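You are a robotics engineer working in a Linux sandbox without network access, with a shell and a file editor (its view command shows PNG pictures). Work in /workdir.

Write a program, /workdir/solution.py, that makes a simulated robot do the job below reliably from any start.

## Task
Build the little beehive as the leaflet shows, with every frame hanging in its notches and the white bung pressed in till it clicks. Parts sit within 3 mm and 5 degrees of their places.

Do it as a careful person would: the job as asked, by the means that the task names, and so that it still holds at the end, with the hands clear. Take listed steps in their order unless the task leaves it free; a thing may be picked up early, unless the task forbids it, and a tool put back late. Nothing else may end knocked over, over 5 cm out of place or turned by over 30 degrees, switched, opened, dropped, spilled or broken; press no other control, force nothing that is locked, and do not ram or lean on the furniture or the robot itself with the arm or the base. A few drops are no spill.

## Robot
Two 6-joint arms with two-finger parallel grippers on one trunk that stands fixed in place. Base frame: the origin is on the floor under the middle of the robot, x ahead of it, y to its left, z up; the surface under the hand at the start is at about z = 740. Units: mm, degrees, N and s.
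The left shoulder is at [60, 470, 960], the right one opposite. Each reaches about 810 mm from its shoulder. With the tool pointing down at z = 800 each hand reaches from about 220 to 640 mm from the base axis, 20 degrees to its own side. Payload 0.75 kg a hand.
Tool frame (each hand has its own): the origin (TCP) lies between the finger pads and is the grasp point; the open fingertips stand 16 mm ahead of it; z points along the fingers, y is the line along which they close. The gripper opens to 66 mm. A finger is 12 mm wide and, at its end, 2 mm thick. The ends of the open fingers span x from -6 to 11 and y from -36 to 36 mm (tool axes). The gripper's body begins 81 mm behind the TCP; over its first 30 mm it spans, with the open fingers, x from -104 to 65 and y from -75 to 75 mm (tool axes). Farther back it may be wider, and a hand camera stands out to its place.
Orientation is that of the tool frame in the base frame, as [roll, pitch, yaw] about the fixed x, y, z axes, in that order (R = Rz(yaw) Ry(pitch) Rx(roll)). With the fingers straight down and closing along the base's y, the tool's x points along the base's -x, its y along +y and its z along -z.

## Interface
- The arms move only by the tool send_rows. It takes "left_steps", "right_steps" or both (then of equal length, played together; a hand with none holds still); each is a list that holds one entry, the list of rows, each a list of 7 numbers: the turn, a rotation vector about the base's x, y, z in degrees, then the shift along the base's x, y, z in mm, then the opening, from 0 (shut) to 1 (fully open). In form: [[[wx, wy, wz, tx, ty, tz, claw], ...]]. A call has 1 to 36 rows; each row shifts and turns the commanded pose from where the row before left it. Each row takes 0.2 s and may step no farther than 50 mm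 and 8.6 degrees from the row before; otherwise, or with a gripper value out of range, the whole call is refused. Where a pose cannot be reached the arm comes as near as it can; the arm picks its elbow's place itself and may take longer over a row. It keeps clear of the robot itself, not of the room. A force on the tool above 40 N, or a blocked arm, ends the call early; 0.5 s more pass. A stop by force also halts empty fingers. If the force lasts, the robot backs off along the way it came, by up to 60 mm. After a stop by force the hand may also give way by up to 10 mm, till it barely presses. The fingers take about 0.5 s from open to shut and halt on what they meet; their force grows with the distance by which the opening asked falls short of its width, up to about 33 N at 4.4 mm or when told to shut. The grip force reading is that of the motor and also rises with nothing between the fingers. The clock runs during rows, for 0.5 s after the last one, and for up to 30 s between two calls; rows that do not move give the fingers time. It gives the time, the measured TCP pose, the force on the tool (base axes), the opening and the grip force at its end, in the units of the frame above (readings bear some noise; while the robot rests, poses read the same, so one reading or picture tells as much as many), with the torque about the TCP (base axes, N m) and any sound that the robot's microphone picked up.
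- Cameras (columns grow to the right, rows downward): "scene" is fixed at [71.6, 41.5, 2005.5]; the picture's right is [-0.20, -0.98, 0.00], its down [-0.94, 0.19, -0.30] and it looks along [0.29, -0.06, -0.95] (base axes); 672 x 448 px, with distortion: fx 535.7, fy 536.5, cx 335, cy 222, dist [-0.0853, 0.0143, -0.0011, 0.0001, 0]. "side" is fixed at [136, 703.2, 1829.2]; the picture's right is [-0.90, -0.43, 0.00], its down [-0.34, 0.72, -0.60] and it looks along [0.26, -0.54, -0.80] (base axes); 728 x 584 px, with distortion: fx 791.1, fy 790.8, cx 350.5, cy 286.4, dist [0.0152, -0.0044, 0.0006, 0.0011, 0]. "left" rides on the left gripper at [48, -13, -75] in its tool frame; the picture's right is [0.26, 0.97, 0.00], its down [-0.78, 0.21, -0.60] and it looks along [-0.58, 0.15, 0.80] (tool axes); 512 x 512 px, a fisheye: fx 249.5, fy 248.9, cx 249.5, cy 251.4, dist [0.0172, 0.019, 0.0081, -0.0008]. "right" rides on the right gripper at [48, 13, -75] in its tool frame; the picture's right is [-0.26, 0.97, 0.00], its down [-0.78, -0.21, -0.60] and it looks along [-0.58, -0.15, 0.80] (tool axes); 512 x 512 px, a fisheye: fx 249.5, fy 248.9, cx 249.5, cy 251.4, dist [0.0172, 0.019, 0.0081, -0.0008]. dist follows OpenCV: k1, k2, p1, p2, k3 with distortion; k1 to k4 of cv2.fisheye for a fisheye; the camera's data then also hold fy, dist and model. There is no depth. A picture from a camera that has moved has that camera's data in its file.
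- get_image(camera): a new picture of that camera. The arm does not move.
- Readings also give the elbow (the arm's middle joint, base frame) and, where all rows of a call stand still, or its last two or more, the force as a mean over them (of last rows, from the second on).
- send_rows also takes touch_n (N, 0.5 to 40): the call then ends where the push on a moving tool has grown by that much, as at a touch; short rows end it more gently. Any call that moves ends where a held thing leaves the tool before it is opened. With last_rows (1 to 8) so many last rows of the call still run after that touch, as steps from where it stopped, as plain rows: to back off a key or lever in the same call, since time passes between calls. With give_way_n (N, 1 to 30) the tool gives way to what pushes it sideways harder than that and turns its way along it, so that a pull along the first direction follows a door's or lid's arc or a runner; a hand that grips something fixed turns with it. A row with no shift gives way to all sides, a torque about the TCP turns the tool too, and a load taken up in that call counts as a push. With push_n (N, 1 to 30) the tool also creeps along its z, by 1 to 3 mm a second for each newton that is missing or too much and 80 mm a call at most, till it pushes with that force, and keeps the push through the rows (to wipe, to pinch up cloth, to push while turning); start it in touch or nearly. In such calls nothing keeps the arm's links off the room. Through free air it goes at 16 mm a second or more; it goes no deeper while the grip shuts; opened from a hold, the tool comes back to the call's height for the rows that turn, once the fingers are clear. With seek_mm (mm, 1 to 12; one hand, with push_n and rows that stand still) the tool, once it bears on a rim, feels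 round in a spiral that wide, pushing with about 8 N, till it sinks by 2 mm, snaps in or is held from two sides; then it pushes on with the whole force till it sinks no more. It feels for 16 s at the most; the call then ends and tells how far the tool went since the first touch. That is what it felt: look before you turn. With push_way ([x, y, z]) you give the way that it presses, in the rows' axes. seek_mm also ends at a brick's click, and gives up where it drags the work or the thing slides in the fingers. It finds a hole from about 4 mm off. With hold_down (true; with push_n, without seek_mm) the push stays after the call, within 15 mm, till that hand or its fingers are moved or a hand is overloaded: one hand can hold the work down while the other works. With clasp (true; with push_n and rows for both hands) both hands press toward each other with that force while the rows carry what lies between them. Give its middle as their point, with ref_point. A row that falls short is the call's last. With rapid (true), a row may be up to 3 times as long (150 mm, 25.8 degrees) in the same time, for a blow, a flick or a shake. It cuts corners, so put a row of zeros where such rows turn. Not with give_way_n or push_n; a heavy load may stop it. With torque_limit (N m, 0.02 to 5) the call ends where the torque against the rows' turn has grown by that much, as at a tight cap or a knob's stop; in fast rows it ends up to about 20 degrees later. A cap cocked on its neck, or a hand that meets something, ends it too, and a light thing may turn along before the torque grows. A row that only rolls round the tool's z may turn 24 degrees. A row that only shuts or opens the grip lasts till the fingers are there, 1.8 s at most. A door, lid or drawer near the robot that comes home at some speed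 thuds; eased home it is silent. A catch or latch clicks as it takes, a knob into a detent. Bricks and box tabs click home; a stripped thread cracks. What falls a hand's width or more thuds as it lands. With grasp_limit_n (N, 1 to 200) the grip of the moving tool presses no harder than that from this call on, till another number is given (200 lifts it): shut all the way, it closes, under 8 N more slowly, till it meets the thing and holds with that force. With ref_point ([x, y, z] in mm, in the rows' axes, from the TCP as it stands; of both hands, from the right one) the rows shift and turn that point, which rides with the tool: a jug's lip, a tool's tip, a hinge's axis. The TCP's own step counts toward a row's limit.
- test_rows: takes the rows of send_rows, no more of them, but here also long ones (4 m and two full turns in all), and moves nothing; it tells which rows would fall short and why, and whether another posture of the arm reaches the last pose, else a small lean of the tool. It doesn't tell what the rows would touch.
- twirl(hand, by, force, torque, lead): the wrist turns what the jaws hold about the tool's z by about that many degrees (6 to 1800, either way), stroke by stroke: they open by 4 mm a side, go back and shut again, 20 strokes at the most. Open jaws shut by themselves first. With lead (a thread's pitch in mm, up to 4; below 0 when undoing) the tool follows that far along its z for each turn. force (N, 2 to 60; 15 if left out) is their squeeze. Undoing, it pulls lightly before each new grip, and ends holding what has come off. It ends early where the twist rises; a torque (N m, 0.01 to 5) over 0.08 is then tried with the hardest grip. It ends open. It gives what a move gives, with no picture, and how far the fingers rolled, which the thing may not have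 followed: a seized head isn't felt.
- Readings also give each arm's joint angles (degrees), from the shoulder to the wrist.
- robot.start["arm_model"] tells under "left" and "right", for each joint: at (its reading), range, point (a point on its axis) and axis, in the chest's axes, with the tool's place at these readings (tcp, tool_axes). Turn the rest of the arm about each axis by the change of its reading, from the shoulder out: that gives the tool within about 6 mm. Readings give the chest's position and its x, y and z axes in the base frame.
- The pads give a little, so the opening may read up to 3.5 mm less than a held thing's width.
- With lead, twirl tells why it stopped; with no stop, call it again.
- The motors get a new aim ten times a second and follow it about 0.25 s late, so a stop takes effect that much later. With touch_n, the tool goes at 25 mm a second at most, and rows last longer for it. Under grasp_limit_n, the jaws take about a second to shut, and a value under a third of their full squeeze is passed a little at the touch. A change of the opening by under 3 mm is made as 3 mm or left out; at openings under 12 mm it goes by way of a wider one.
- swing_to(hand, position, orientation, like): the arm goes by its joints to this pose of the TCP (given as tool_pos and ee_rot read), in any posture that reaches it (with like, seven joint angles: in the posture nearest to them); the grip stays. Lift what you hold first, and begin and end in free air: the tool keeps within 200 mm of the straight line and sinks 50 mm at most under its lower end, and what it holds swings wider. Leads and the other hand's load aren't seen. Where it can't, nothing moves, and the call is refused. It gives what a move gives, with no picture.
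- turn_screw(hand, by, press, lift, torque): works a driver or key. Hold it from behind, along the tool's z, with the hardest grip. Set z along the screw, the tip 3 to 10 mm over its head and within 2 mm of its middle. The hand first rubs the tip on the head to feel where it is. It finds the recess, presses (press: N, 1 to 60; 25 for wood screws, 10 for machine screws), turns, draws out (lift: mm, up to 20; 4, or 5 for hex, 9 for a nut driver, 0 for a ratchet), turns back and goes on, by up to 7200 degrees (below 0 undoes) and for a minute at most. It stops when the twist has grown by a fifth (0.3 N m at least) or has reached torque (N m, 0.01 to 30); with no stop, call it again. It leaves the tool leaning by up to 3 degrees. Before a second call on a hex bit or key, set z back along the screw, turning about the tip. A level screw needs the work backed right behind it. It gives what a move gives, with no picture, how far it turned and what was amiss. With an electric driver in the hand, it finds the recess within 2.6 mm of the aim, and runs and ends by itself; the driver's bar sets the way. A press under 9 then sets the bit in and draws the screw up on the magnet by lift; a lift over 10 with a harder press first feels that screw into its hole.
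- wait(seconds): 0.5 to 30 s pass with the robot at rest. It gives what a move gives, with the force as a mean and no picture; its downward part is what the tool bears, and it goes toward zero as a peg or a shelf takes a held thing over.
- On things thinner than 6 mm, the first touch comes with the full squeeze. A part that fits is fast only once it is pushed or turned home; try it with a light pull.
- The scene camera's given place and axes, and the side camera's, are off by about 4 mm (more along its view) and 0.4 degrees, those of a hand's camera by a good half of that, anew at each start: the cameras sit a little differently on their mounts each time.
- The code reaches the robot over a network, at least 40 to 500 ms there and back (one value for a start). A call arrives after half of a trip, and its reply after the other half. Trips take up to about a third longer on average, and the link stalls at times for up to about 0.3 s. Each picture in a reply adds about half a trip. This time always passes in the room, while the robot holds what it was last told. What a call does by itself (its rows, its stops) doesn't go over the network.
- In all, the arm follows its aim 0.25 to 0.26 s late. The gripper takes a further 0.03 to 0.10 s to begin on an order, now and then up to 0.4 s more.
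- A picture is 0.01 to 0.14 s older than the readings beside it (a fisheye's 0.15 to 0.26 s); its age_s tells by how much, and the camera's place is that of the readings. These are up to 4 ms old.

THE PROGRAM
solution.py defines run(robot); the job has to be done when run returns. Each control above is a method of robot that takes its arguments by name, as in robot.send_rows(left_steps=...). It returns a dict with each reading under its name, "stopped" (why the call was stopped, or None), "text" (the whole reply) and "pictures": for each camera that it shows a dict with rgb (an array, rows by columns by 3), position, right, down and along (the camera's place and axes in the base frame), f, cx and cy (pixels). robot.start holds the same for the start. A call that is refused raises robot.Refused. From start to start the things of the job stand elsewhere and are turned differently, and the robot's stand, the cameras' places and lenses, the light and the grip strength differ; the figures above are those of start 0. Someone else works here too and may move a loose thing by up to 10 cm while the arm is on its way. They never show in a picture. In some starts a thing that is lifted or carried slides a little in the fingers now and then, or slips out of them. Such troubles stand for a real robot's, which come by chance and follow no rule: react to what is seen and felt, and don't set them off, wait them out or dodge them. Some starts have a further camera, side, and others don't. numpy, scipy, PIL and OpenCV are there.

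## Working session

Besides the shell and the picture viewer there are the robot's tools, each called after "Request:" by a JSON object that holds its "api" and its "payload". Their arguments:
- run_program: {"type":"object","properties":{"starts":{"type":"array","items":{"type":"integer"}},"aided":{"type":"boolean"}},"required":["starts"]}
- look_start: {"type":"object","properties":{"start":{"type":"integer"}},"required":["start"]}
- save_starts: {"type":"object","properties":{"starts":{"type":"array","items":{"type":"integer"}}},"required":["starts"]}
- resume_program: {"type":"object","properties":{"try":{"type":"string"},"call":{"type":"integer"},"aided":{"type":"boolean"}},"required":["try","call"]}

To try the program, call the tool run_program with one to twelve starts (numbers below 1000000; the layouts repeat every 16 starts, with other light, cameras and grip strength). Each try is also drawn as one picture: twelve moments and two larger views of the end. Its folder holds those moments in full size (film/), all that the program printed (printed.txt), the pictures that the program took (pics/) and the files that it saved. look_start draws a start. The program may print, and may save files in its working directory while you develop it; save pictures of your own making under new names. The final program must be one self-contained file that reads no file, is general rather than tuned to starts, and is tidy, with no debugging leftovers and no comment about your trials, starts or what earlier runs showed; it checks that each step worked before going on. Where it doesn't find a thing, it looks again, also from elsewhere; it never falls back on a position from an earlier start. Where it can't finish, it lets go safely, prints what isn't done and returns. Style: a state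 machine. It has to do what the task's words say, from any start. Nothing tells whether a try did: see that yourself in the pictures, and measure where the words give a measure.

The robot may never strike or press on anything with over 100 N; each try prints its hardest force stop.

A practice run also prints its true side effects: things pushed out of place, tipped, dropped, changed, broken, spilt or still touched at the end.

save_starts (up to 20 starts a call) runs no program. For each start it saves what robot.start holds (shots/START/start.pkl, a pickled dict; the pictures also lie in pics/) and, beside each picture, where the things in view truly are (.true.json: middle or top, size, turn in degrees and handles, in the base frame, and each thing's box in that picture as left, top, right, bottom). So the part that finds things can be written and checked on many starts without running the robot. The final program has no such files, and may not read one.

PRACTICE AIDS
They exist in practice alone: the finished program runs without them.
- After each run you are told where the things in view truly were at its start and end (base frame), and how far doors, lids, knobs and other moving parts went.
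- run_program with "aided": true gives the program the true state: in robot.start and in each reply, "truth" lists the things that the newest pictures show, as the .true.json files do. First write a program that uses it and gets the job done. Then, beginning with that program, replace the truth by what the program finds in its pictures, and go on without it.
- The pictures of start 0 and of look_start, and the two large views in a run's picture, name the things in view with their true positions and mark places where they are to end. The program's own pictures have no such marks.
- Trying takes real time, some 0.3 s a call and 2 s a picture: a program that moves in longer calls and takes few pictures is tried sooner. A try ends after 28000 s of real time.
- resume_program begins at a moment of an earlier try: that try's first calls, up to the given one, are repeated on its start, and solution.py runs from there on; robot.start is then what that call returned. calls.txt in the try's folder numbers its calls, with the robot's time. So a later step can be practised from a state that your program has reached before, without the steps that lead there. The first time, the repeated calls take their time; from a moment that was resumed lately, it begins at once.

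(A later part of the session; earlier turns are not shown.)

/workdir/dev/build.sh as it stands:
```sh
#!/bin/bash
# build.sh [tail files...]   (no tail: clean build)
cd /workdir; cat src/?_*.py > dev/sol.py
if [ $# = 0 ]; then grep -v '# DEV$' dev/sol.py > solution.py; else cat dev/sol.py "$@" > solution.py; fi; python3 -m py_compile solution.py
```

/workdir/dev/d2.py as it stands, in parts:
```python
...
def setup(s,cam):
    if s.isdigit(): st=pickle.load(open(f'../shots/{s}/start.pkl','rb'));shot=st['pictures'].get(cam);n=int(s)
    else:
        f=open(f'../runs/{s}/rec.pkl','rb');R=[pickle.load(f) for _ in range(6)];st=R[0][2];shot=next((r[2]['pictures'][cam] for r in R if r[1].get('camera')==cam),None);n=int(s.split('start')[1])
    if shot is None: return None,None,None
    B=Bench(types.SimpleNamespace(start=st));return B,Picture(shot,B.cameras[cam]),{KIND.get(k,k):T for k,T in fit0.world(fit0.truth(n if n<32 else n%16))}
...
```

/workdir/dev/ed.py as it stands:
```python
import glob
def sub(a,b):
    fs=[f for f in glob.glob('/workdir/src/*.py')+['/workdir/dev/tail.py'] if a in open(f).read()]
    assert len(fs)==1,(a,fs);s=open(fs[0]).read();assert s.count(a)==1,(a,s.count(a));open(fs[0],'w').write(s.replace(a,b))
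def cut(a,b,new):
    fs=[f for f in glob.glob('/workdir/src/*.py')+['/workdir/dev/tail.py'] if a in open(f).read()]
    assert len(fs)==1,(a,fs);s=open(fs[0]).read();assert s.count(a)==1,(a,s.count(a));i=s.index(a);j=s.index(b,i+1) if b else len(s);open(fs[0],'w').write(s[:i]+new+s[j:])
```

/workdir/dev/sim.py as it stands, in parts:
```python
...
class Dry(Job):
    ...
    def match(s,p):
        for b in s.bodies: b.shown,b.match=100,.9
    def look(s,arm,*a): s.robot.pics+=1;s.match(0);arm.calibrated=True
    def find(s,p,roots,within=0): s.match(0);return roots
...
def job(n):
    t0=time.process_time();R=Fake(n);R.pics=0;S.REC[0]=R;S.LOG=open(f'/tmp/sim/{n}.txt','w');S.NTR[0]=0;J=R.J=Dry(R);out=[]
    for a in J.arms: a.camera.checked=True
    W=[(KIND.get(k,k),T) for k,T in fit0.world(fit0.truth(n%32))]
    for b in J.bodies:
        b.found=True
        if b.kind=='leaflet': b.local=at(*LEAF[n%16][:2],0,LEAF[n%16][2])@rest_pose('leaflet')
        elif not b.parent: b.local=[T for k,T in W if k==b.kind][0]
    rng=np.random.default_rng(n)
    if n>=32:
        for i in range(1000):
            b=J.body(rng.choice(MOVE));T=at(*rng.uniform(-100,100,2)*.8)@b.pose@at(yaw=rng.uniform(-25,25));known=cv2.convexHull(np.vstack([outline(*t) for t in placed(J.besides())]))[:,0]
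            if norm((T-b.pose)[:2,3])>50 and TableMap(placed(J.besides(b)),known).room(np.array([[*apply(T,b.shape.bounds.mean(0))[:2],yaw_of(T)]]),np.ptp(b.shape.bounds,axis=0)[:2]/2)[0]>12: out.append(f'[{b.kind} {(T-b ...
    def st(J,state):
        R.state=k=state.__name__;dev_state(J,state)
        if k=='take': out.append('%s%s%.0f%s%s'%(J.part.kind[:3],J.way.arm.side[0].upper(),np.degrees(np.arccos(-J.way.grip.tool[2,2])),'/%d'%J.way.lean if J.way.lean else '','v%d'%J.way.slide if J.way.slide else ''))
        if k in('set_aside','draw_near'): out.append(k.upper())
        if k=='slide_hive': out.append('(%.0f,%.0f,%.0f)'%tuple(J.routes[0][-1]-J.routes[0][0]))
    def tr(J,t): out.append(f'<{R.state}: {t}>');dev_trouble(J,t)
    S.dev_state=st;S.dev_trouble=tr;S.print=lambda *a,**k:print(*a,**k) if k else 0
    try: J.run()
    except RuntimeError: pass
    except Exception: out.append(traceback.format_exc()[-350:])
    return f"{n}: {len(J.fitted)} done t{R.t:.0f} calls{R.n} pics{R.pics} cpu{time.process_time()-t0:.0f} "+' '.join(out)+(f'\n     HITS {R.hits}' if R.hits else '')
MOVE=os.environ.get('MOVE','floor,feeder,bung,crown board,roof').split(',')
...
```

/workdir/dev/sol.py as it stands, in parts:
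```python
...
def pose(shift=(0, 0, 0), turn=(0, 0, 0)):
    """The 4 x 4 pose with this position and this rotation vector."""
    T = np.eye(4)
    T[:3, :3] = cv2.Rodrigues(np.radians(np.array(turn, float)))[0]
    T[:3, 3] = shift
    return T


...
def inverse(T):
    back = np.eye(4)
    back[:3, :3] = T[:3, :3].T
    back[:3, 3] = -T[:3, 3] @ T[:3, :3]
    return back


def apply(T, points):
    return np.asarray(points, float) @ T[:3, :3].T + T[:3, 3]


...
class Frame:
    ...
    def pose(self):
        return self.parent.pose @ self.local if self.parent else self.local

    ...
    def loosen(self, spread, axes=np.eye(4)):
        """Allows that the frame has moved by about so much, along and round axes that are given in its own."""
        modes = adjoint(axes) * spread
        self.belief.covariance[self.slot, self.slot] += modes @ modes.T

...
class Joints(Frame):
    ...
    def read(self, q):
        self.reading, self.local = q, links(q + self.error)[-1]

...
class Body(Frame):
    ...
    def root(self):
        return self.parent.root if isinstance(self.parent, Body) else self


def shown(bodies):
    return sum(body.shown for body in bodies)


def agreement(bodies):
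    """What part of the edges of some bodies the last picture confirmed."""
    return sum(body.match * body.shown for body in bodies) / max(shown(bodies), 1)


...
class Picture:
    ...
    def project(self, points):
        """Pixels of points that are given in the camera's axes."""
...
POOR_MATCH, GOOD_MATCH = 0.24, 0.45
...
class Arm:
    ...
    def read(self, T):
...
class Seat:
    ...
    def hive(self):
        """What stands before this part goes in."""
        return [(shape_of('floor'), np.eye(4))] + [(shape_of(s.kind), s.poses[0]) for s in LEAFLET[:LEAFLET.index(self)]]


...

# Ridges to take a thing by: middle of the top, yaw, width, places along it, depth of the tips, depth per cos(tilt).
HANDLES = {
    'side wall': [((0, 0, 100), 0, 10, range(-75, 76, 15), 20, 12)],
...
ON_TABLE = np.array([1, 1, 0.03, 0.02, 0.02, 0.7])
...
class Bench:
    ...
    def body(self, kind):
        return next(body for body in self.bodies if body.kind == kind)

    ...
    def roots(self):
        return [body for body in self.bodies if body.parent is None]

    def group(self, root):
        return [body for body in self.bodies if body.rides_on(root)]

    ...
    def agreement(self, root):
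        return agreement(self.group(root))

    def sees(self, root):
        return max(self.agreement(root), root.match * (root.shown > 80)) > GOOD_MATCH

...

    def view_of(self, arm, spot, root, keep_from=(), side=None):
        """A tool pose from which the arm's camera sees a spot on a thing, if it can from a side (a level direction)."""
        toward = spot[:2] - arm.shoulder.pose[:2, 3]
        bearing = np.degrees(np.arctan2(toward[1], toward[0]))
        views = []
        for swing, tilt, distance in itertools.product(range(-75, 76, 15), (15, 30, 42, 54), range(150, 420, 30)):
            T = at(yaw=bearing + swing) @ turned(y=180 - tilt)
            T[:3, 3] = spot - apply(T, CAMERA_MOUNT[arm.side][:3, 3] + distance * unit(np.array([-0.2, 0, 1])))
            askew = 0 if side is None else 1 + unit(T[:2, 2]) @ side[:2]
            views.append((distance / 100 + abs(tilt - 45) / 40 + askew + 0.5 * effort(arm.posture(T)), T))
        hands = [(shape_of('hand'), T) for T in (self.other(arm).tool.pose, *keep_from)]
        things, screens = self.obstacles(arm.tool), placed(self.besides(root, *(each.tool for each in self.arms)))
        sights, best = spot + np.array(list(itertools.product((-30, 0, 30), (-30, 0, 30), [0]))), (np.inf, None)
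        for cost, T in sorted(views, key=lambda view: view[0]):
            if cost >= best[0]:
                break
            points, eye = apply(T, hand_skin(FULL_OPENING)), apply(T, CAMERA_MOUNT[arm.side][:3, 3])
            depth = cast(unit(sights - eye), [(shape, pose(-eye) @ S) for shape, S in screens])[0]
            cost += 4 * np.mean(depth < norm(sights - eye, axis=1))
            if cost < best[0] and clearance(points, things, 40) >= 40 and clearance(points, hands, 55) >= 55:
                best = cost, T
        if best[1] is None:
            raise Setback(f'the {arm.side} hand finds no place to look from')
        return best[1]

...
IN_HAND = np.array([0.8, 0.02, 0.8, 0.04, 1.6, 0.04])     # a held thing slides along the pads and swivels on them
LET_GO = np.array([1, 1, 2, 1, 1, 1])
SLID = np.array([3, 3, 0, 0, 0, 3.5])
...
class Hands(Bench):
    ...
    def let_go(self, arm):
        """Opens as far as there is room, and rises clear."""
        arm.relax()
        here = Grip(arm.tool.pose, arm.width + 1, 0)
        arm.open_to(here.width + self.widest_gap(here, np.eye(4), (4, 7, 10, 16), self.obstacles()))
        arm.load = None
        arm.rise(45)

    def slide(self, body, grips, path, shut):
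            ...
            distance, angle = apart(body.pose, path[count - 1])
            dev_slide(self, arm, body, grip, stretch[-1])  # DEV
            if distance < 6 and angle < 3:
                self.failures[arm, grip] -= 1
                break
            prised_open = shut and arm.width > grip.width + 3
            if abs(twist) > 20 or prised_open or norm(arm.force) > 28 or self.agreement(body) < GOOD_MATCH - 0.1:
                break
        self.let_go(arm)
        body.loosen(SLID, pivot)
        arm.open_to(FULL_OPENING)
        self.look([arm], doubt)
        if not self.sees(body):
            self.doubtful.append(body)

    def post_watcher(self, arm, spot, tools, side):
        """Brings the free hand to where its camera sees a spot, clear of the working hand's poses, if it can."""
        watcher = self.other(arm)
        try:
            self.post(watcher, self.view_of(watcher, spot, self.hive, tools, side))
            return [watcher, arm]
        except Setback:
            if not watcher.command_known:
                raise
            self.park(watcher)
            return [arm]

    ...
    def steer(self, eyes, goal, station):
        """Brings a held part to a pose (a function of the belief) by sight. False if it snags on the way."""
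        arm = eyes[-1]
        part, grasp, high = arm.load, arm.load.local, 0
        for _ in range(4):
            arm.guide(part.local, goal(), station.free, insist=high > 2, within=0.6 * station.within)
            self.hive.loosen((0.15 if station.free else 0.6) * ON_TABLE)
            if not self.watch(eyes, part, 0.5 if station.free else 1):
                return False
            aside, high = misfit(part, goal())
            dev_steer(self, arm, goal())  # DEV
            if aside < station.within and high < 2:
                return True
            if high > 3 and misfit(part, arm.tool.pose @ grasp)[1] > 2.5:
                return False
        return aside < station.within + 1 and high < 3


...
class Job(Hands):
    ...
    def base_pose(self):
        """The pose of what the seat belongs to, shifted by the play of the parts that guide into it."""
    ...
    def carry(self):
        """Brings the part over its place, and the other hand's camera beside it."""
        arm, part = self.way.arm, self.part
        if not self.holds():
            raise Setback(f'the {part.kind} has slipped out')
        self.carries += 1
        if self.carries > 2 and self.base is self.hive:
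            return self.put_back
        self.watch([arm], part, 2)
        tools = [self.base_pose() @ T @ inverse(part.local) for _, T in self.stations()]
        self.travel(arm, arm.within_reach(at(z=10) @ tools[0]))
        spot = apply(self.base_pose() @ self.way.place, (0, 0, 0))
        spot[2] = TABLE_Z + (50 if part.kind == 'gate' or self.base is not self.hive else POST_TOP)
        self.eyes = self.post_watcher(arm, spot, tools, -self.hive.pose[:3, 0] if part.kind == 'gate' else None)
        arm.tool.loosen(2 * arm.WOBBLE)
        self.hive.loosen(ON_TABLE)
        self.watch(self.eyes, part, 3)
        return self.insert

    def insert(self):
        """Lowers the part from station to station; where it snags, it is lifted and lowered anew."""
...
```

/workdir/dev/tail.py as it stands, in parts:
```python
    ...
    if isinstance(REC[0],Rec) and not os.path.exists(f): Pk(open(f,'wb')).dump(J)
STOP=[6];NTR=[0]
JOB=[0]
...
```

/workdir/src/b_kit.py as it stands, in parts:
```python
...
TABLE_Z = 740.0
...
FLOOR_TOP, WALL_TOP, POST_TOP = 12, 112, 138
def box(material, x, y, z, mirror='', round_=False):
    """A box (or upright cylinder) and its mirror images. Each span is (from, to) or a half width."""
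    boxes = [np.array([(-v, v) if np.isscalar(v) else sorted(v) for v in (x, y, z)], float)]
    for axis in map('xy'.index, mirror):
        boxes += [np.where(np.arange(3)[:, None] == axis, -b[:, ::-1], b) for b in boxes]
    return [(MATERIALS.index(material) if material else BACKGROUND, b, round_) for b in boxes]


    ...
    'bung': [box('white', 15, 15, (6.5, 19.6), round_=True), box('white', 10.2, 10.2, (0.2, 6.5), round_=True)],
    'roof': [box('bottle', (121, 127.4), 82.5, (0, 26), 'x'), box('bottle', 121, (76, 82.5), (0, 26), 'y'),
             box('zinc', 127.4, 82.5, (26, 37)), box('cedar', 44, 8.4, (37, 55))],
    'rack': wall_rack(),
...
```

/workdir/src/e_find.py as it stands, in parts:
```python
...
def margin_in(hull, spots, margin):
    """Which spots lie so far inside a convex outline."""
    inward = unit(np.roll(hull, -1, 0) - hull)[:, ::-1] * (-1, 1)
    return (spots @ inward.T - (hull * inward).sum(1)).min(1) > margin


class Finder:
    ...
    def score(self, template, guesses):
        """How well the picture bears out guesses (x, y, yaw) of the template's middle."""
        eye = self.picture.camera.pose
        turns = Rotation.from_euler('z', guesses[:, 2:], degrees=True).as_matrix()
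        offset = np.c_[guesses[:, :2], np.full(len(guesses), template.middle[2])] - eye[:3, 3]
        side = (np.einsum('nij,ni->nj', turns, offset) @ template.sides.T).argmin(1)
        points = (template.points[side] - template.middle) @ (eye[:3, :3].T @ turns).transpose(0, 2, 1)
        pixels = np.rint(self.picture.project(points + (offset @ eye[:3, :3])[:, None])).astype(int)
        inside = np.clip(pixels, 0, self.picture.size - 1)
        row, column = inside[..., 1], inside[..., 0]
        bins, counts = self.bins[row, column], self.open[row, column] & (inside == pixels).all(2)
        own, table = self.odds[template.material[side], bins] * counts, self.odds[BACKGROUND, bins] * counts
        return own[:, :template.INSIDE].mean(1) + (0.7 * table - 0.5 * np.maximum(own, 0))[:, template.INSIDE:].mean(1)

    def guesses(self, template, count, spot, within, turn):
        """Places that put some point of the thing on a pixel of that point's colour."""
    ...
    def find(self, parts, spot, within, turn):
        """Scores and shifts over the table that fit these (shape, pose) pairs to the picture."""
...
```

View /workdir/dev/a.png

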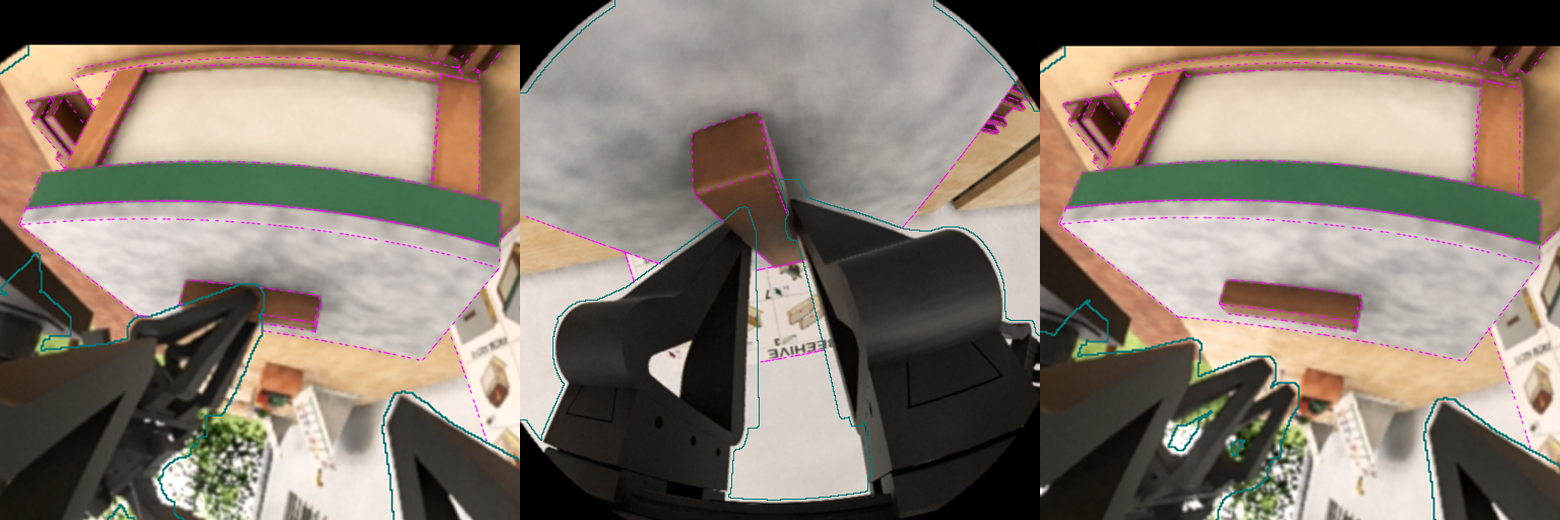

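```bash
cd /workdir/dev; export OMP_NUM_THREADS=1 OPENBLAS_NUM_THREADS=1; cat > /tmp/e.py <<'E'
import sys;sys.path.insert(0,'/workdir/dev')
from ed import *
sub("""        return max(self.agreement(root), root.match * (root.shown > 80)) > GOOD_MATCH""","""        return any(agreement(bodies) > GOOD_MATCH + 2 / max(shown(bodies), 1) for bodies in ([root], self.group(root)))""")
sub("def view_of(self, arm, spot, root, keep_from=(), side=None):","def view_of(self, arm, spot, root, keep_from=(), side=None, nearest=150):")
sub("range(150, 420, 30)","range(nearest, 450, 30)")
sub("def post_watcher(self, arm, spot, tools, side):","def post_watcher(self, arm, spot, tools, side, nearest):")
sub("self.hive, tools, side))","self.hive, tools, side, nearest))")
cut("        spot = apply(self.base_pose() @ self.way.place, (0, 0, 0))","        arm.tool.loosen(2",'''        height, nearest = WATCHING.get(part.kind, (POST_TOP, 150)) if self.base is self.hive else (50, 180)
        spot = np.r_[(self.base_pose() @ self.way.place)[:2, 3], TABLE_Z + height]
        self.eyes = self.post_watcher(arm, spot, tools, -self.hive.pose[:3, 0] if part.kind == 'gate' else None, nearest)
''')
sub("""
# Ridges to take a thing by""","""# The height at which the free hand's camera aims while a part goes in, and how near it may come.
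WATCHING = {'gate': (50, 150), 'crown board': (110, 210), 'roof': (90, 270)}

# Ridges to take a thing by""")
sub("self.hive.loosen((0.15 if station.free else 0.6) * ON_TABLE)","self.hive.loosen((0.3 if station.free else 0.6) * ON_TABLE)")
sub("""    'roof': [box('bottle', (121, 127.4), 82.5, (0, 26), 'x'), box('bottle', 121, (76, 82.5), (0, 26), 'y'),
             box('zinc', 127.4, 82.5, (26, 37))""","""    'roof': [box('bottle', (121, 127.5), 82.7, (0, 26), 'x'), box('bottle', 121, (76, 82.7), (0, 26), 'y'),
             box('zinc', 127.5, 82.7, (26, 37))""")
sub("""        self.let_go(arm)
        body.loosen(SLID, pivot)
""","""        self.let_go(arm)
        body.loosen(SLID, pivot)
        for part in self.group(body):
            part.loosen(RATTLE)
""")
sub("""LET_GO = np""","""RATTLE = (0.4, 0.4, 0, 0, 0, 0.2)
LET_GO = np""")
E
python3 /tmp/e.py; ./build.sh dev/tail.py; python3 - <<'E'
from d2 import *
A=[]
for s in ['40','014_start69']:
    B,pic,W=setup(s,'scene');sc={};S.dev_find=lambda root,res:(sc.__setitem__(root.kind,res),res)[1];S.dev_match=lambda *a:0
    B.find(pic,B.roots());im=np.uint8(np.clip(np.exp(pic.logs)-25,0,255))[:,:,::-1].copy();E=inverse(pic.camera.pose)
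    cv2.polylines(im,[np.int32(pic.project(apply(E,np.c_[B.table,np.full(len(B.table),740)])))],True,(255,0,0))
    for x,T in sc['bung']: p=np.int32(pic.project(apply(E@T,(0,0,750)))).tolist();cv2.circle(im,p,10,(255,0,255));cv2.putText(im,'%.1f'%x,(p[0]+9,p[1]),0,.4,(0,0,255))
    A.append(cv2.resize(im,(720,480)))
cv2.imwrite('a.png',np.hstack(A))
E
```

```text
(no output)
```

View /workdir/dev/a.png

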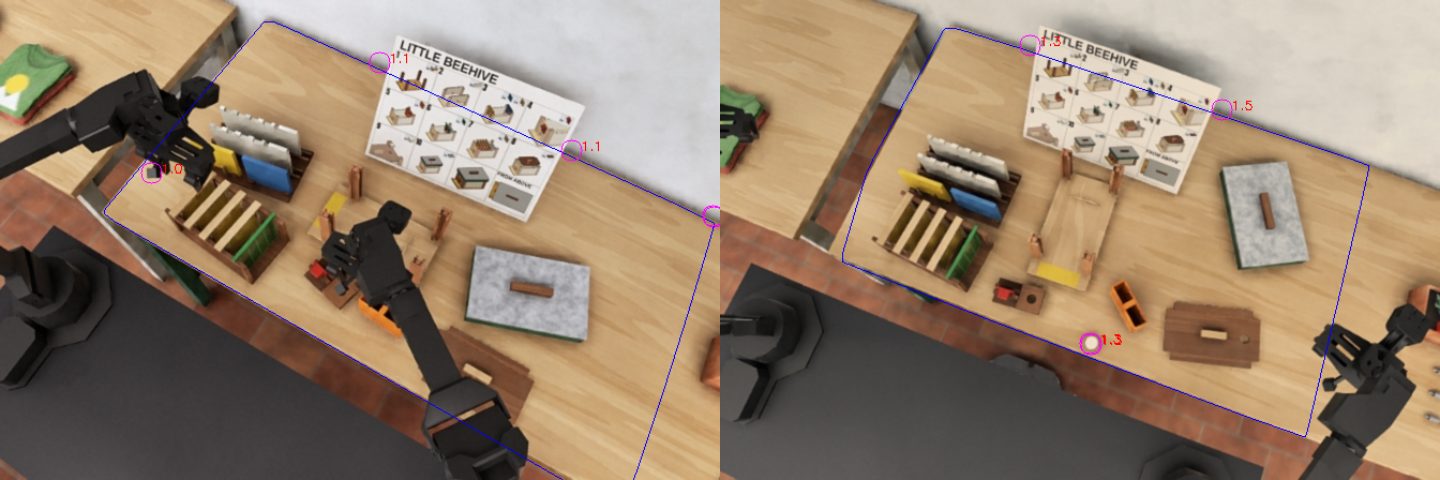

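```bash
cd /workdir/dev; export OMP_NUM_THREADS=1 OPENBLAS_NUM_THREADS=1; cat > /tmp/e.py <<'E'
import sys;sys.path.insert(0,'/workdir/dev')
from ed import *
sub("""        return own[:, :template.INSIDE].mean(1) + (0.7 * table - 0.5 * np.maximum(own, 0))[:, template.INSIDE:].mean(1)
""","""        score = own[:, :template.INSIDE].mean(1) + (0.7 * table - 0.5 * np.maximum(own, 0))[:, template.INSIDE:].mean(1)
        return np.where(margin_in(self.table, guesses[:, :2], 14), score, -1)
""")
sub("STOP=[6]","STOP=[14]")
E
python3 /tmp/e.py; ./build.sh dev/tail.py; python3 - <<'E'
s=open('sim.py').read()
s=s.replace("def look(s,arm,*a): s.robot.pics+=1;s.match(0);arm.calibrated=True","def look(s,eyes,*a): s.robot.pics+=len(eyes);s.match(0);eyes[0].calibrated=True").replace("S.dev_state=st;","S.dev_match=lambda *a:0;S.dev_state=st;")
s=s.replace("""cpu{time.process_time()-t0:.0f} "+' '.join(out)""","""cpu{time.process_time()-t0:.0f} "+' '.join(o for o in out if os.environ.get('V') or o[0] in '<[SD')""").replace(" calls{R.n} pics{R.pics}","")
open('sim.py','w').write(s)
E
timeout 575 python3 sim.py $(seq 0 15) | tr '\n' ';'
```

```text
0: 14 done t897 cpu73 SET_ASIDE SET_ASIDE;1: 14 done t791 cpu56 DRAW_NEAR;2: 14 done t882 cpu96 DRAW_NEAR;3: 14 done t728 cpu53 ;4: 14 done t768 cpu50 ;5: 14 done t814 cpu51 ;6: 14 done t764 cpu38 ;7: 14 done t914 cpu56 SET_ASIDE;8: 14 done t812 cpu50 ;9: 14 done t800 cpu41 ;10: 14 done t741 cpu38 ;11: 14 done t824 cpu35 ;12: 14 done t877 cpu154 SET_ASIDE;13: 14 done t742 cpu41 ;14: 14 done t870 cpu53 SET_ASIDE;15: 14 done t883 cpu74 ;
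```

Request:
{"api": "run_program", "payload": {"starts": [69,72,74,75,76,79], "aided": true}}

```text
start 69: the program ran to its end; ended at 1817 s after 860 calls; force stops 1, the hardest at 40 N; side effects: none; picture: runs/017_start69/film.png
truly, at the start (base frame, mm): hive floor middle [540.0, -48.0, 809.0], turned 2.0 degrees; notched side wall middle [552.0, 251.0, 798.0], turned -90.0 degrees; notched side wall middle [604.0, 251.0, 798.0], turned -90.0 degrees; end wall middle [500.0, 183.0, 798.0], turned -90.0 degrees; entrance wall middle [496.0, 319.0, 798.0], turned -90.0 degrees; wax frame middle [391.0, 329.0, 808.0], turned -96.0 degrees; wax frame middle [386.0, 285.0, 808.0], turned -96.0 degrees; wax frame middle [382.0, 241.0, 808.0], turned -96.0 degrees; wax frame middle [378.0, 197.0, 808.0], turned -96.0 degrees; queen excluder middle [373.0, 154.0, 802.0], turned -96.0 degrees; candy feeder middle [401.0, -232.0, 782.0], turned 138.0 degrees; entrance gate middle [328.0, 42.0, 770.0], turned -86.0 degrees; crown board middle [415.0, -439.0, 751.0], turned -76.0 degrees; hive roof middle [738.0, -470.0, 768.0], turned 27.0 degrees; feed hole bung middle [299.0, -183.0, 750.0], turned 26.0 degrees; frame cradle middle [382.0, 241.0, 791.0], turned -96.0 degrees
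truly, at the end (base frame, mm): hive floor middle [476.0, -34.0, 809.0], turned -110.0 degrees; notched side wall middle [529.0, -73.0, 802.0], turned -110.0 degrees; notched side wall middle [412.0, -31.0, 802.0], turned -110.0 degrees; end wall middle [434.0, -154.0, 802.0], turned -20.0 degrees; entrance wall middle [508.0, 51.0, 802.0], turned 160.0 degrees; wax frame middle [484.0, -10.0, 809.0], turned -110.0 degrees; wax frame middle [474.0, -43.0, 809.0], turned -109.0 degrees; wax frame middle [462.0, -75.0, 809.0], turned -110.0 degrees; queen excluder middle [456.0, -99.0, 803.0], turned -110.0 degrees; candy feeder middle [442.0, -125.0, 794.0], turned 70.0 degrees; entrance gate middle [512.0, 64.0, 778.0], turned 160.0 degrees; crown board middle [470.0, -53.0, 863.0], turned -110.0 degrees; hive roof middle [471.0, -53.0, 876.0], turned 70.0 degrees; feed hole bung middle [445.0, -124.0, 862.0], turned 147.0 degrees
Setback: the right arm stopped: stopped in row 7 (right hand): the force on the tool passed its limit at 40 N (the readings are from after the stop); the commanded pose is now the measured one
Setback: the right arm stopped: stopped in row 12 (right hand): the arm was blocked; the commanded pose is now the measured one
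Setback: the right arm stopped: stopped in row 13 (right hand): the arm was blocked; the commanded pose is now the measured one
Setback: the right arm stopped: stopped in row 12 (right hand): the arm was blocked; the commanded pose is now the measured one
Setback: the right arm stopped: stopped in row 11 (right hand): the arm was blocked; the commanded pose is now the measured one
The hive is built.

start 72: the program ran to its end; ended at 1536 s after 849 calls; force stops 0; side effects: none; picture: runs/017_start72/film.png
truly, at the start (base frame, mm): hive floor middle [538.0, -3.0, 809.0], turned -90.0 degrees; notched side wall middle [570.0, 350.0, 798.0], turned -82.0 degrees; notched side wall middle [621.0, 357.0, 798.0], turned -82.0 degrees; end wall middle [527.0, 276.0, 798.0], turned -82.0 degrees; entrance wall middle [505.0, 410.0, 798.0], turned -82.0 degrees; wax frame middle [388.0, 371.0, 808.0], turned -96.0 degrees; wax frame middle [383.0, 327.0, 808.0], turned -96.0 degrees; wax frame middle [378.0, 284.0, 808.0], turned -96.0 degrees; wax frame middle [374.0, 240.0, 808.0], turned -96.0 degrees; queen excluder middle [369.0, 196.0, 802.0], turned -96.0 degrees; candy feeder middle [374.0, -111.0, 782.0], turned 173.0 degrees; entrance gate middle [386.0, 56.0, 770.0], turned -105.0 degrees; crown board middle [363.0, -338.0, 751.0], turned 88.0 degrees; hive roof middle [574.0, -363.0, 768.0], turned -72.0 degrees; feed hole bung middle [658.0, 115.0, 750.0], turned -129.0 degrees; frame cradle middle [378.0, 284.0, 791.0], turned -96.0 degrees
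truly, at the end (base frame, mm): hive floor middle [502.0, -9.0, 809.0], turned -103.0 degrees; notched side wall middle [558.0, -41.0, 802.0], turned -103.0 degrees; notched side wall middle [437.0, -14.0, 802.0], turned -103.0 degrees; end wall middle [473.0, -132.0, 802.0], turned -13.0 degrees; entrance wall middle [523.0, 80.0, 802.0], turned 167.0 degrees; wax frame middle [516.0, 48.0, 809.0], turned -103.0 degrees; wax frame middle [507.0, 15.0, 809.0], turned -103.0 degrees; wax frame middle [499.0, -18.0, 809.0], turned -102.0 degrees; wax frame middle [492.0, -51.0, 809.0], turned -103.0 degrees; queen excluder middle [486.0, -75.0, 803.0], turned -103.0 degrees; candy feeder middle [481.0, -102.0, 794.0], turned -103.0 degrees; entrance gate middle [527.0, 92.0, 778.0], turned 167.0 degrees; crown board middle [498.0, -28.0, 863.0], turned -103.0 degrees; hive roof middle [498.0, -28.0, 876.0], turned 77.0 degrees; feed hole bung middle [481.0, -101.0, 863.0], turned -142.0 degrees; frame cradle middle [378.0, 284.0, 791.0], turned -96.0 degrees
The hive is built.

start 74: the program ran to its end; ended at 1383 s after 774 calls; force stops 0; side effects: none; picture: runs/017_start74/film.png
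truly, at the start (base frame, mm): hive floor middle [565.0, 0.0, 809.0], turned -112.0 degrees; notched side wall middle [597.0, 335.0, 798.0], turned -78.0 degrees; notched side wall middle [648.0, 346.0, 798.0], turned -78.0 degrees; end wall middle [560.0, 258.0, 798.0], turned -78.0 degrees; entrance wall middle [528.0, 390.0, 798.0], turned -78.0 degrees; wax frame middle [360.0, 446.0, 808.0], turned -78.0 degrees; wax frame middle [369.0, 403.0, 808.0], turned -78.0 degrees; wax frame middle [379.0, 360.0, 808.0], turned -78.0 degrees; wax frame middle [388.0, 317.0, 808.0], turned -78.0 degrees; queen excluder middle [397.0, 274.0, 802.0], turned -78.0 degrees; candy feeder middle [363.0, -122.0, 782.0], turned 69.0 degrees; entrance gate middle [363.0, 114.0, 770.0], turned -105.0 degrees; crown board middle [401.0, -416.0, 751.0], turned 87.0 degrees; hive roof middle [586.0, -324.0, 768.0], turned -89.0 degrees; feed hole bung middle [400.0, -198.0, 750.0], turned -97.0 degrees; frame cradle middle [379.0, 360.0, 791.0], turned -78.0 degrees
truly, at the end (base frame, mm): hive floor middle [474.0, 61.0, 809.0], turned -105.0 degrees; notched side wall middle [529.0, 27.0, 802.0], turned -105.0 degrees; notched side wall middle [409.0, 58.0, 802.0], turned -105.0 degrees; end wall middle [442.0, -62.0, 802.0], turned -15.0 degrees; entrance wall middle [497.0, 149.0, 802.0], turned 165.0 degrees; wax frame middle [488.0, 118.0, 809.0], turned -105.0 degrees; wax frame middle [480.0, 84.0, 809.0], turned -105.0 degrees; wax frame middle [473.0, 51.0, 809.0], turned -105.0 degrees; wax frame middle [462.0, 19.0, 809.0], turned -105.0 degrees; queen excluder middle [457.0, -4.0, 803.0], turned -105.0 degrees; candy feeder middle [448.0, -33.0, 794.0], turned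 76.0 degrees; entrance gate middle [501.0, 162.0, 778.0], turned 165.0 degrees; crown board middle [470.0, 42.0, 863.0], turned -105.0 degrees; hive roof middle [470.0, 42.0, 876.0], turned -104.0 degrees; feed hole bung middle [451.0, -32.0, 862.0], turned 120.0 degrees; frame cradle middle [379.0, 360.0, 791.0], turned -78.0 degrees
Setback: the excluder sits 1.7 mm and 4.0 degrees off
The hive is built.

start 75: the program ran to its end; ended at 1509 s after 899 calls; force stops 0; side effects: none; picture: runs/017_start75/film.png
truly, at the start (base frame, mm): hive floor middle [539.0, -76.0, 809.0], turned -88.0 degrees; notched side wall middle [559.0, 254.0, 798.0], turned -84.0 degrees; notched side wall middle [611.0, 259.0, 798.0], turned -84.0 degrees; end wall middle [515.0, 180.0, 798.0], turned -84.0 degrees; entrance wall middle [496.0, 315.0, 798.0], turned -84.0 degrees; wax frame middle [373.0, 365.0, 808.0], turned -92.0 degrees; wax frame middle [372.0, 321.0, 808.0], turned -92.0 degrees; wax frame middle [370.0, 277.0, 808.0], turned -92.0 degrees; wax frame middle [369.0, 233.0, 808.0], turned -92.0 degrees; queen excluder middle [368.0, 189.0, 802.0], turned -92.0 degrees; candy feeder middle [355.0, -133.0, 782.0], turned 13.0 degrees; entrance gate middle [378.0, 35.0, 770.0], turned -92.0 degrees; crown board middle [369.0, -429.0, 751.0], turned -82.0 degrees; hive roof middle [570.0, -453.0, 768.0], turned 81.0 degrees; feed hole bung middle [344.0, -275.0, 750.0], turned 102.0 degrees; small parts block middle [388.0, 8.0, 753.0], turned -92.0 degrees
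truly, at the end (base frame, mm): hive floor middle [524.0, -41.0, 809.0], turned 53.0 degrees; notched side wall middle [486.0, 12.0, 802.0], turned 53.0 degrees; notched side wall middle [586.0, -62.0, 802.0], turned 53.0 degrees; end wall middle [600.0, 60.0, 802.0], turned -37.0 degrees; entrance wall middle [469.0, -114.0, 802.0], turned -37.0 degrees; wax frame middle [489.0, -87.0, 809.0], turned -126.0 degrees; wax frame middle [511.0, -61.0, 809.0], turned -127.0 degrees; wax frame middle [529.0, -33.0, 809.0], turned -126.0 degrees; wax frame middle [551.0, -6.0, 809.0], turned -127.0 degrees; queen excluder middle [566.0, 12.0, 803.0], turned -126.0 degrees; candy feeder middle [583.0, 37.0, 794.0], turned 53.0 degrees; entrance gate middle [460.0, -124.0, 778.0], turned -37.0 degrees; crown board middle [536.0, -24.0, 863.0], turned 53.0 degrees; hive roof middle [537.0, -25.0, 876.0], turned 53.0 degrees; feed hole bung middle [582.0, 36.0, 862.0], turned -13.0 degrees
Setback: the right arm stopped: stopped in row 7 (right hand): the held thing left the tool; the commanded pose is now the measured one
The hive is built.

start 76: the program ran to its end; ended at 2001 s after 902 calls; force stops 0; side effects: none; picture: runs/017_start76/film.png
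truly, at the start (base frame, mm): hive floor middle [563.0, -114.0, 809.0], turned -95.0 degrees; notched side wall middle [601.0, 224.0, 798.0], turned -92.0 degrees; notched side wall middle [653.0, 222.0, 798.0], turned -92.0 degrees; end wall middle [547.0, 158.0, 798.0], turned -92.0 degrees; entrance wall middle [548.0, 294.0, 798.0], turned -92.0 degrees; wax frame middle [374.0, 315.0, 808.0], turned -84.0 degrees; wax frame middle [379.0, 271.0, 808.0], turned -84.0 degrees; wax frame middle [384.0, 228.0, 808.0], turned -84.0 degrees; wax frame middle [389.0, 184.0, 808.0], turned -84.0 degrees; queen excluder middle [393.0, 140.0, 802.0], turned -84.0 degrees; candy feeder middle [436.0, -195.0, 782.0], turned -176.0 degrees; entrance gate middle [313.0, -62.0, 770.0], turned -91.0 degrees; crown board middle [399.0, -403.0, 751.0], turned -87.0 degrees; hive roof middle [604.0, -433.0, 768.0], turned -91.0 degrees; feed hole bung middle [431.0, -49.0, 750.0], turned -78.0 degrees; small parts block middle [323.0, -89.0, 753.0], turned -91.0 degrees
truly, at the end (base frame, mm): hive floor middle [540.0, -70.0, 809.0], turned -121.0 degrees; notched side wall middle [584.0, -118.0, 802.0], turned -121.0 degrees; notched side wall middle [478.0, -55.0, 802.0], turned -121.0 degrees; end wall middle [476.0, -179.0, 802.0], turned -31.0 degrees; entrance wall middle [586.0, 9.0, 802.0], turned 149.0 degrees; wax frame middle [572.0, -21.0, 809.0], turned -120.0 degrees; wax frame middle [553.0, -49.0, 809.0], turned -120.0 degrees; wax frame middle [537.0, -78.0, 809.0], turned -121.0 degrees; wax frame middle [519.0, -107.0, 809.0], turned -120.0 degrees; queen excluder middle [507.0, -129.0, 803.0], turned -120.0 degrees; candy feeder middle [491.0, -154.0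, 794.0], turned -121.0 degrees; entrance gate middle [592.0, 21.0, 778.0], turned 149.0 degrees; crown board middle [530.0, -86.0, 863.0], turned -121.0 degrees; hive roof middle [529.0, -89.0, 876.0], turned -121.0 degrees; feed hole bung middle [492.0, -152.0, 862.0], turned 72.0 degrees
The hive is built.

start 79: the program ran to its end; ended at 1583 s after 829 calls; force stops 0; side effects: none; picture: runs/017_start79/film.png
truly, at the start (base frame, mm): hive floor middle [537.0, -51.0, 809.0], turned -3.0 degrees; notched side wall middle [584.0, 314.0, 798.0], turned -106.0 degrees; notched side wall middle [634.0, 300.0, 798.0], turned -106.0 degrees; end wall middle [515.0, 263.0, 798.0], turned -106.0 degrees; entrance wall middle [549.0, 395.0, 798.0], turned -106.0 degrees; wax frame middle [366.0, 415.0, 808.0], turned -88.0 degrees; wax frame middle [367.0, 371.0, 808.0], turned -88.0 degrees; wax frame middle [369.0, 327.0, 808.0], turned -88.0 degrees; wax frame middle [371.0, 283.0, 808.0], turned -88.0 degrees; queen excluder middle [373.0, 239.0, 802.0], turned -88.0 degrees; candy feeder middle [326.0, -112.0, 782.0], turned 16.0 degrees; entrance gate middle [323.0, 138.0, 770.0], turned -80.0 degrees; crown board middle [355.0, -337.0, 751.0], turned -95.0 degrees; hive roof middle [599.0, -363.0, 768.0], turned 26.0 degrees; feed hole bung middle [497.0, 78.0, 750.0], turned 95.0 degrees; frame cradle middle [369.0, 327.0, 791.0], turned -88.0 degrees
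truly, at the end (base frame, mm): hive floor middle [405.0, -25.0, 809.0], turned -2.0 degrees; notched side wall middle [428.0, 37.0, 802.0], turned -2.0 degrees; notched side wall middle [424.0, -88.0, 802.0], turned -2.0 degrees; end wall middle [533.0, -29.0, 802.0], turned -92.0 degrees; entrance wall middle [315.0, -22.0, 802.0], turned -92.0 degrees; wax frame middle [349.0, -23.0, 809.0], turned 178.0 degrees; wax frame middle [382.0, -24.0, 809.0], turned 179.0 degrees; wax frame middle [417.0, -25.0, 809.0], turned 178.0 degrees; wax frame middle [449.0, -25.0, 809.0], turned 178.0 degrees; queen excluder middle [474.0, -27.0, 803.0], turned 178.0 degrees; candy feeder middle [503.0, -28.0, 794.0], turned -2.0 degrees; entrance gate middle [301.0, -22.0, 778.0], turned -92.0 degrees; crown board middle [425.0, -26.0, 863.0], turned -2.0 degrees; hive roof middle [425.0, -26.0, 876.0], turned -2.0 degrees; feed hole bung middle [501.0, -29.0, 863.0], turned 129.0 degrees; frame cradle middle [369.0, 327.0, 791.0], turned -88.0 degrees
The hive is built.
```

```bash
cd /workdir/dev && ls && ls ../runs | tail -20 && ./lg '017*' | head -150
```

```text
a.png
b.png
b1.py
b2.py
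ba.pkl
build.sh
bw.py
c1.py
co.npy
co.py
co2.py
cq.py
d1.py
d2.py
d3.py
d4.py
e1.py
e2.py
e3.py
e4.py
e5.py
e6.py
ed.py
f1.py
f2.py
fit0.py
g1.py
g2.py
g3.py
geo0.py
hull.npy
jl
k1.py
k2.py
kin.py
l1.py
lg
lk
log.txt
m0.png
m1.png
m2.py
mk.py
mod0.py
mont.py
mot0.py
ov.py
p1.py
p2.py
params.json
pl.py
plot.py
r1.py
r2.py
r3.py
r4.py
r5.py
r6.py
r7.py
rec.py
resume.txt
rp.py
rt.py
sh.py
sim.py
slice.py
sm.py
sn.py
sol.py
st.npy
st.py
st2.py
t.py
t1.py
t2.py
t3.py
t4.py
t5.py
t6.py
tab.py
tail.py
v.py
z.py
zoom.py
011_start3
011_start4
011_start6
011_start9
012_start4
013_start48
013_start49
013_start55
013_start62
014_start49
014_start55
014_start66
014_start69
016_start69
017_start69
017_start72
017_start74
017_start75
017_start76
017_start79
017_start69: 20:sidL50x7 67:SLIDE_H 90:sidL40x9 153:SLIDE_H 173:endL40x8 236:SLIDE_H 257:entL30x7 306:gatL30x6 354:SLIDE_H 370:feeR10x9 434:excL40x9 496BADFIND:block 496:fraL30x7 554:fraL30x4 596:fraL20x4 642:fraL20x4 684:croR20x4 723:bunR10x7 785:rooR40 <802 right arm  7 (right hand): force on tool passed its > <807 right arm  12 (right hand): arm was blocked; command> <812 right arm  13 (right hand): arm was blocked; command> <817 right arm  12 (right hand): arm was blocked; command> <822 right arm  11 (right hand): arm was blocked; command>x5 858:FINISH END 860 t1817 cpu143
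017_start72: 25:SLIDE_H 48:sidL40x8 106:SLIDE_H 134:sidL20x10 193:endL40x9 258:entL20x8 312:gatL20x7 360:feeR30x8 422:excL30x4 467:fraL30x6 524:fraL20x5 568:fraL20x5 615:fraL10x5 663:SLIDE_H 684:croR20x10 745:bunL50x4 797:rooR30x4 847:FINISH END 849 t1536 cpu133
017_start74: 18:SLIDE_H 39:sidL60x7 92:sidL20x11 167:endL40x7 226:entL10x7 273:gatL20x6 317:feeR20x8 381:excL30x4 <423 excluder sits 1.7 mm and 4.0 degrees off> 430:excL30x6 485:fraL20x4 526:fraL20x4 568:fraL10x4 609:fraL10x4 648:croR30x4 690:bunR20x3 728:rooR40x4 772:FINISH END 774 t1383 cpu122
017_start75: 18:SLIDE_H 38:sidL60x9 102:sidL40x14 180BADFIND:block 180:SLIDE_H <206 right arm  7 (right hand): held thing left tool; com> 211:SLIDE_H 229:SLIDE_H 253:endL40x8 313:entL50x7 369:gatR20x9 428:feeL30x9 504:excL30x5 557:fraL30x5 603:fraL40x4 643:fraL40x4 695:fraL50x4 746:croR30x4 786:bunR50x4 834:rooR30x7 897:FINISH END 899 t1509 cpu152
017_start76: 17:SET_ASI 17:feeR10x2 44:SLIDE_H 64:sidL60x7 113:sidL50/x8 167:SLIDE_H 196:endL40x7 248:SLIDE_H 273:SLIDE_H 296:entL40x9 360:gatL30x8 415:SLIDE_H 439:feeR10x17 535:excL60x4 577:fraL50x5 627:fraL50x6 680:fraL40x5 728:fraL50x4 769:croR20x4 813:bunR10x5 861BADFIND:block 861:rooR20x4 900:FINISH END 902 t2001 cpu289
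017_start79: 19:SLIDE_H 52:sidL30x9 121:sidL40/x10 181:endL20x10 246:SLIDE_H 273:entL30x7 326:SLIDE_H 347:gatL20x6 396:feeR40x9 458:SLIDE_H 481:excL40x5 530:fraL30x4 574:fraL20x4 613:fraL20x4 645:fraL10x6 688:croR20x4 732:bunL30x4 783:rooR20x5 827:FINISH END 829 t1583 cpu175
```

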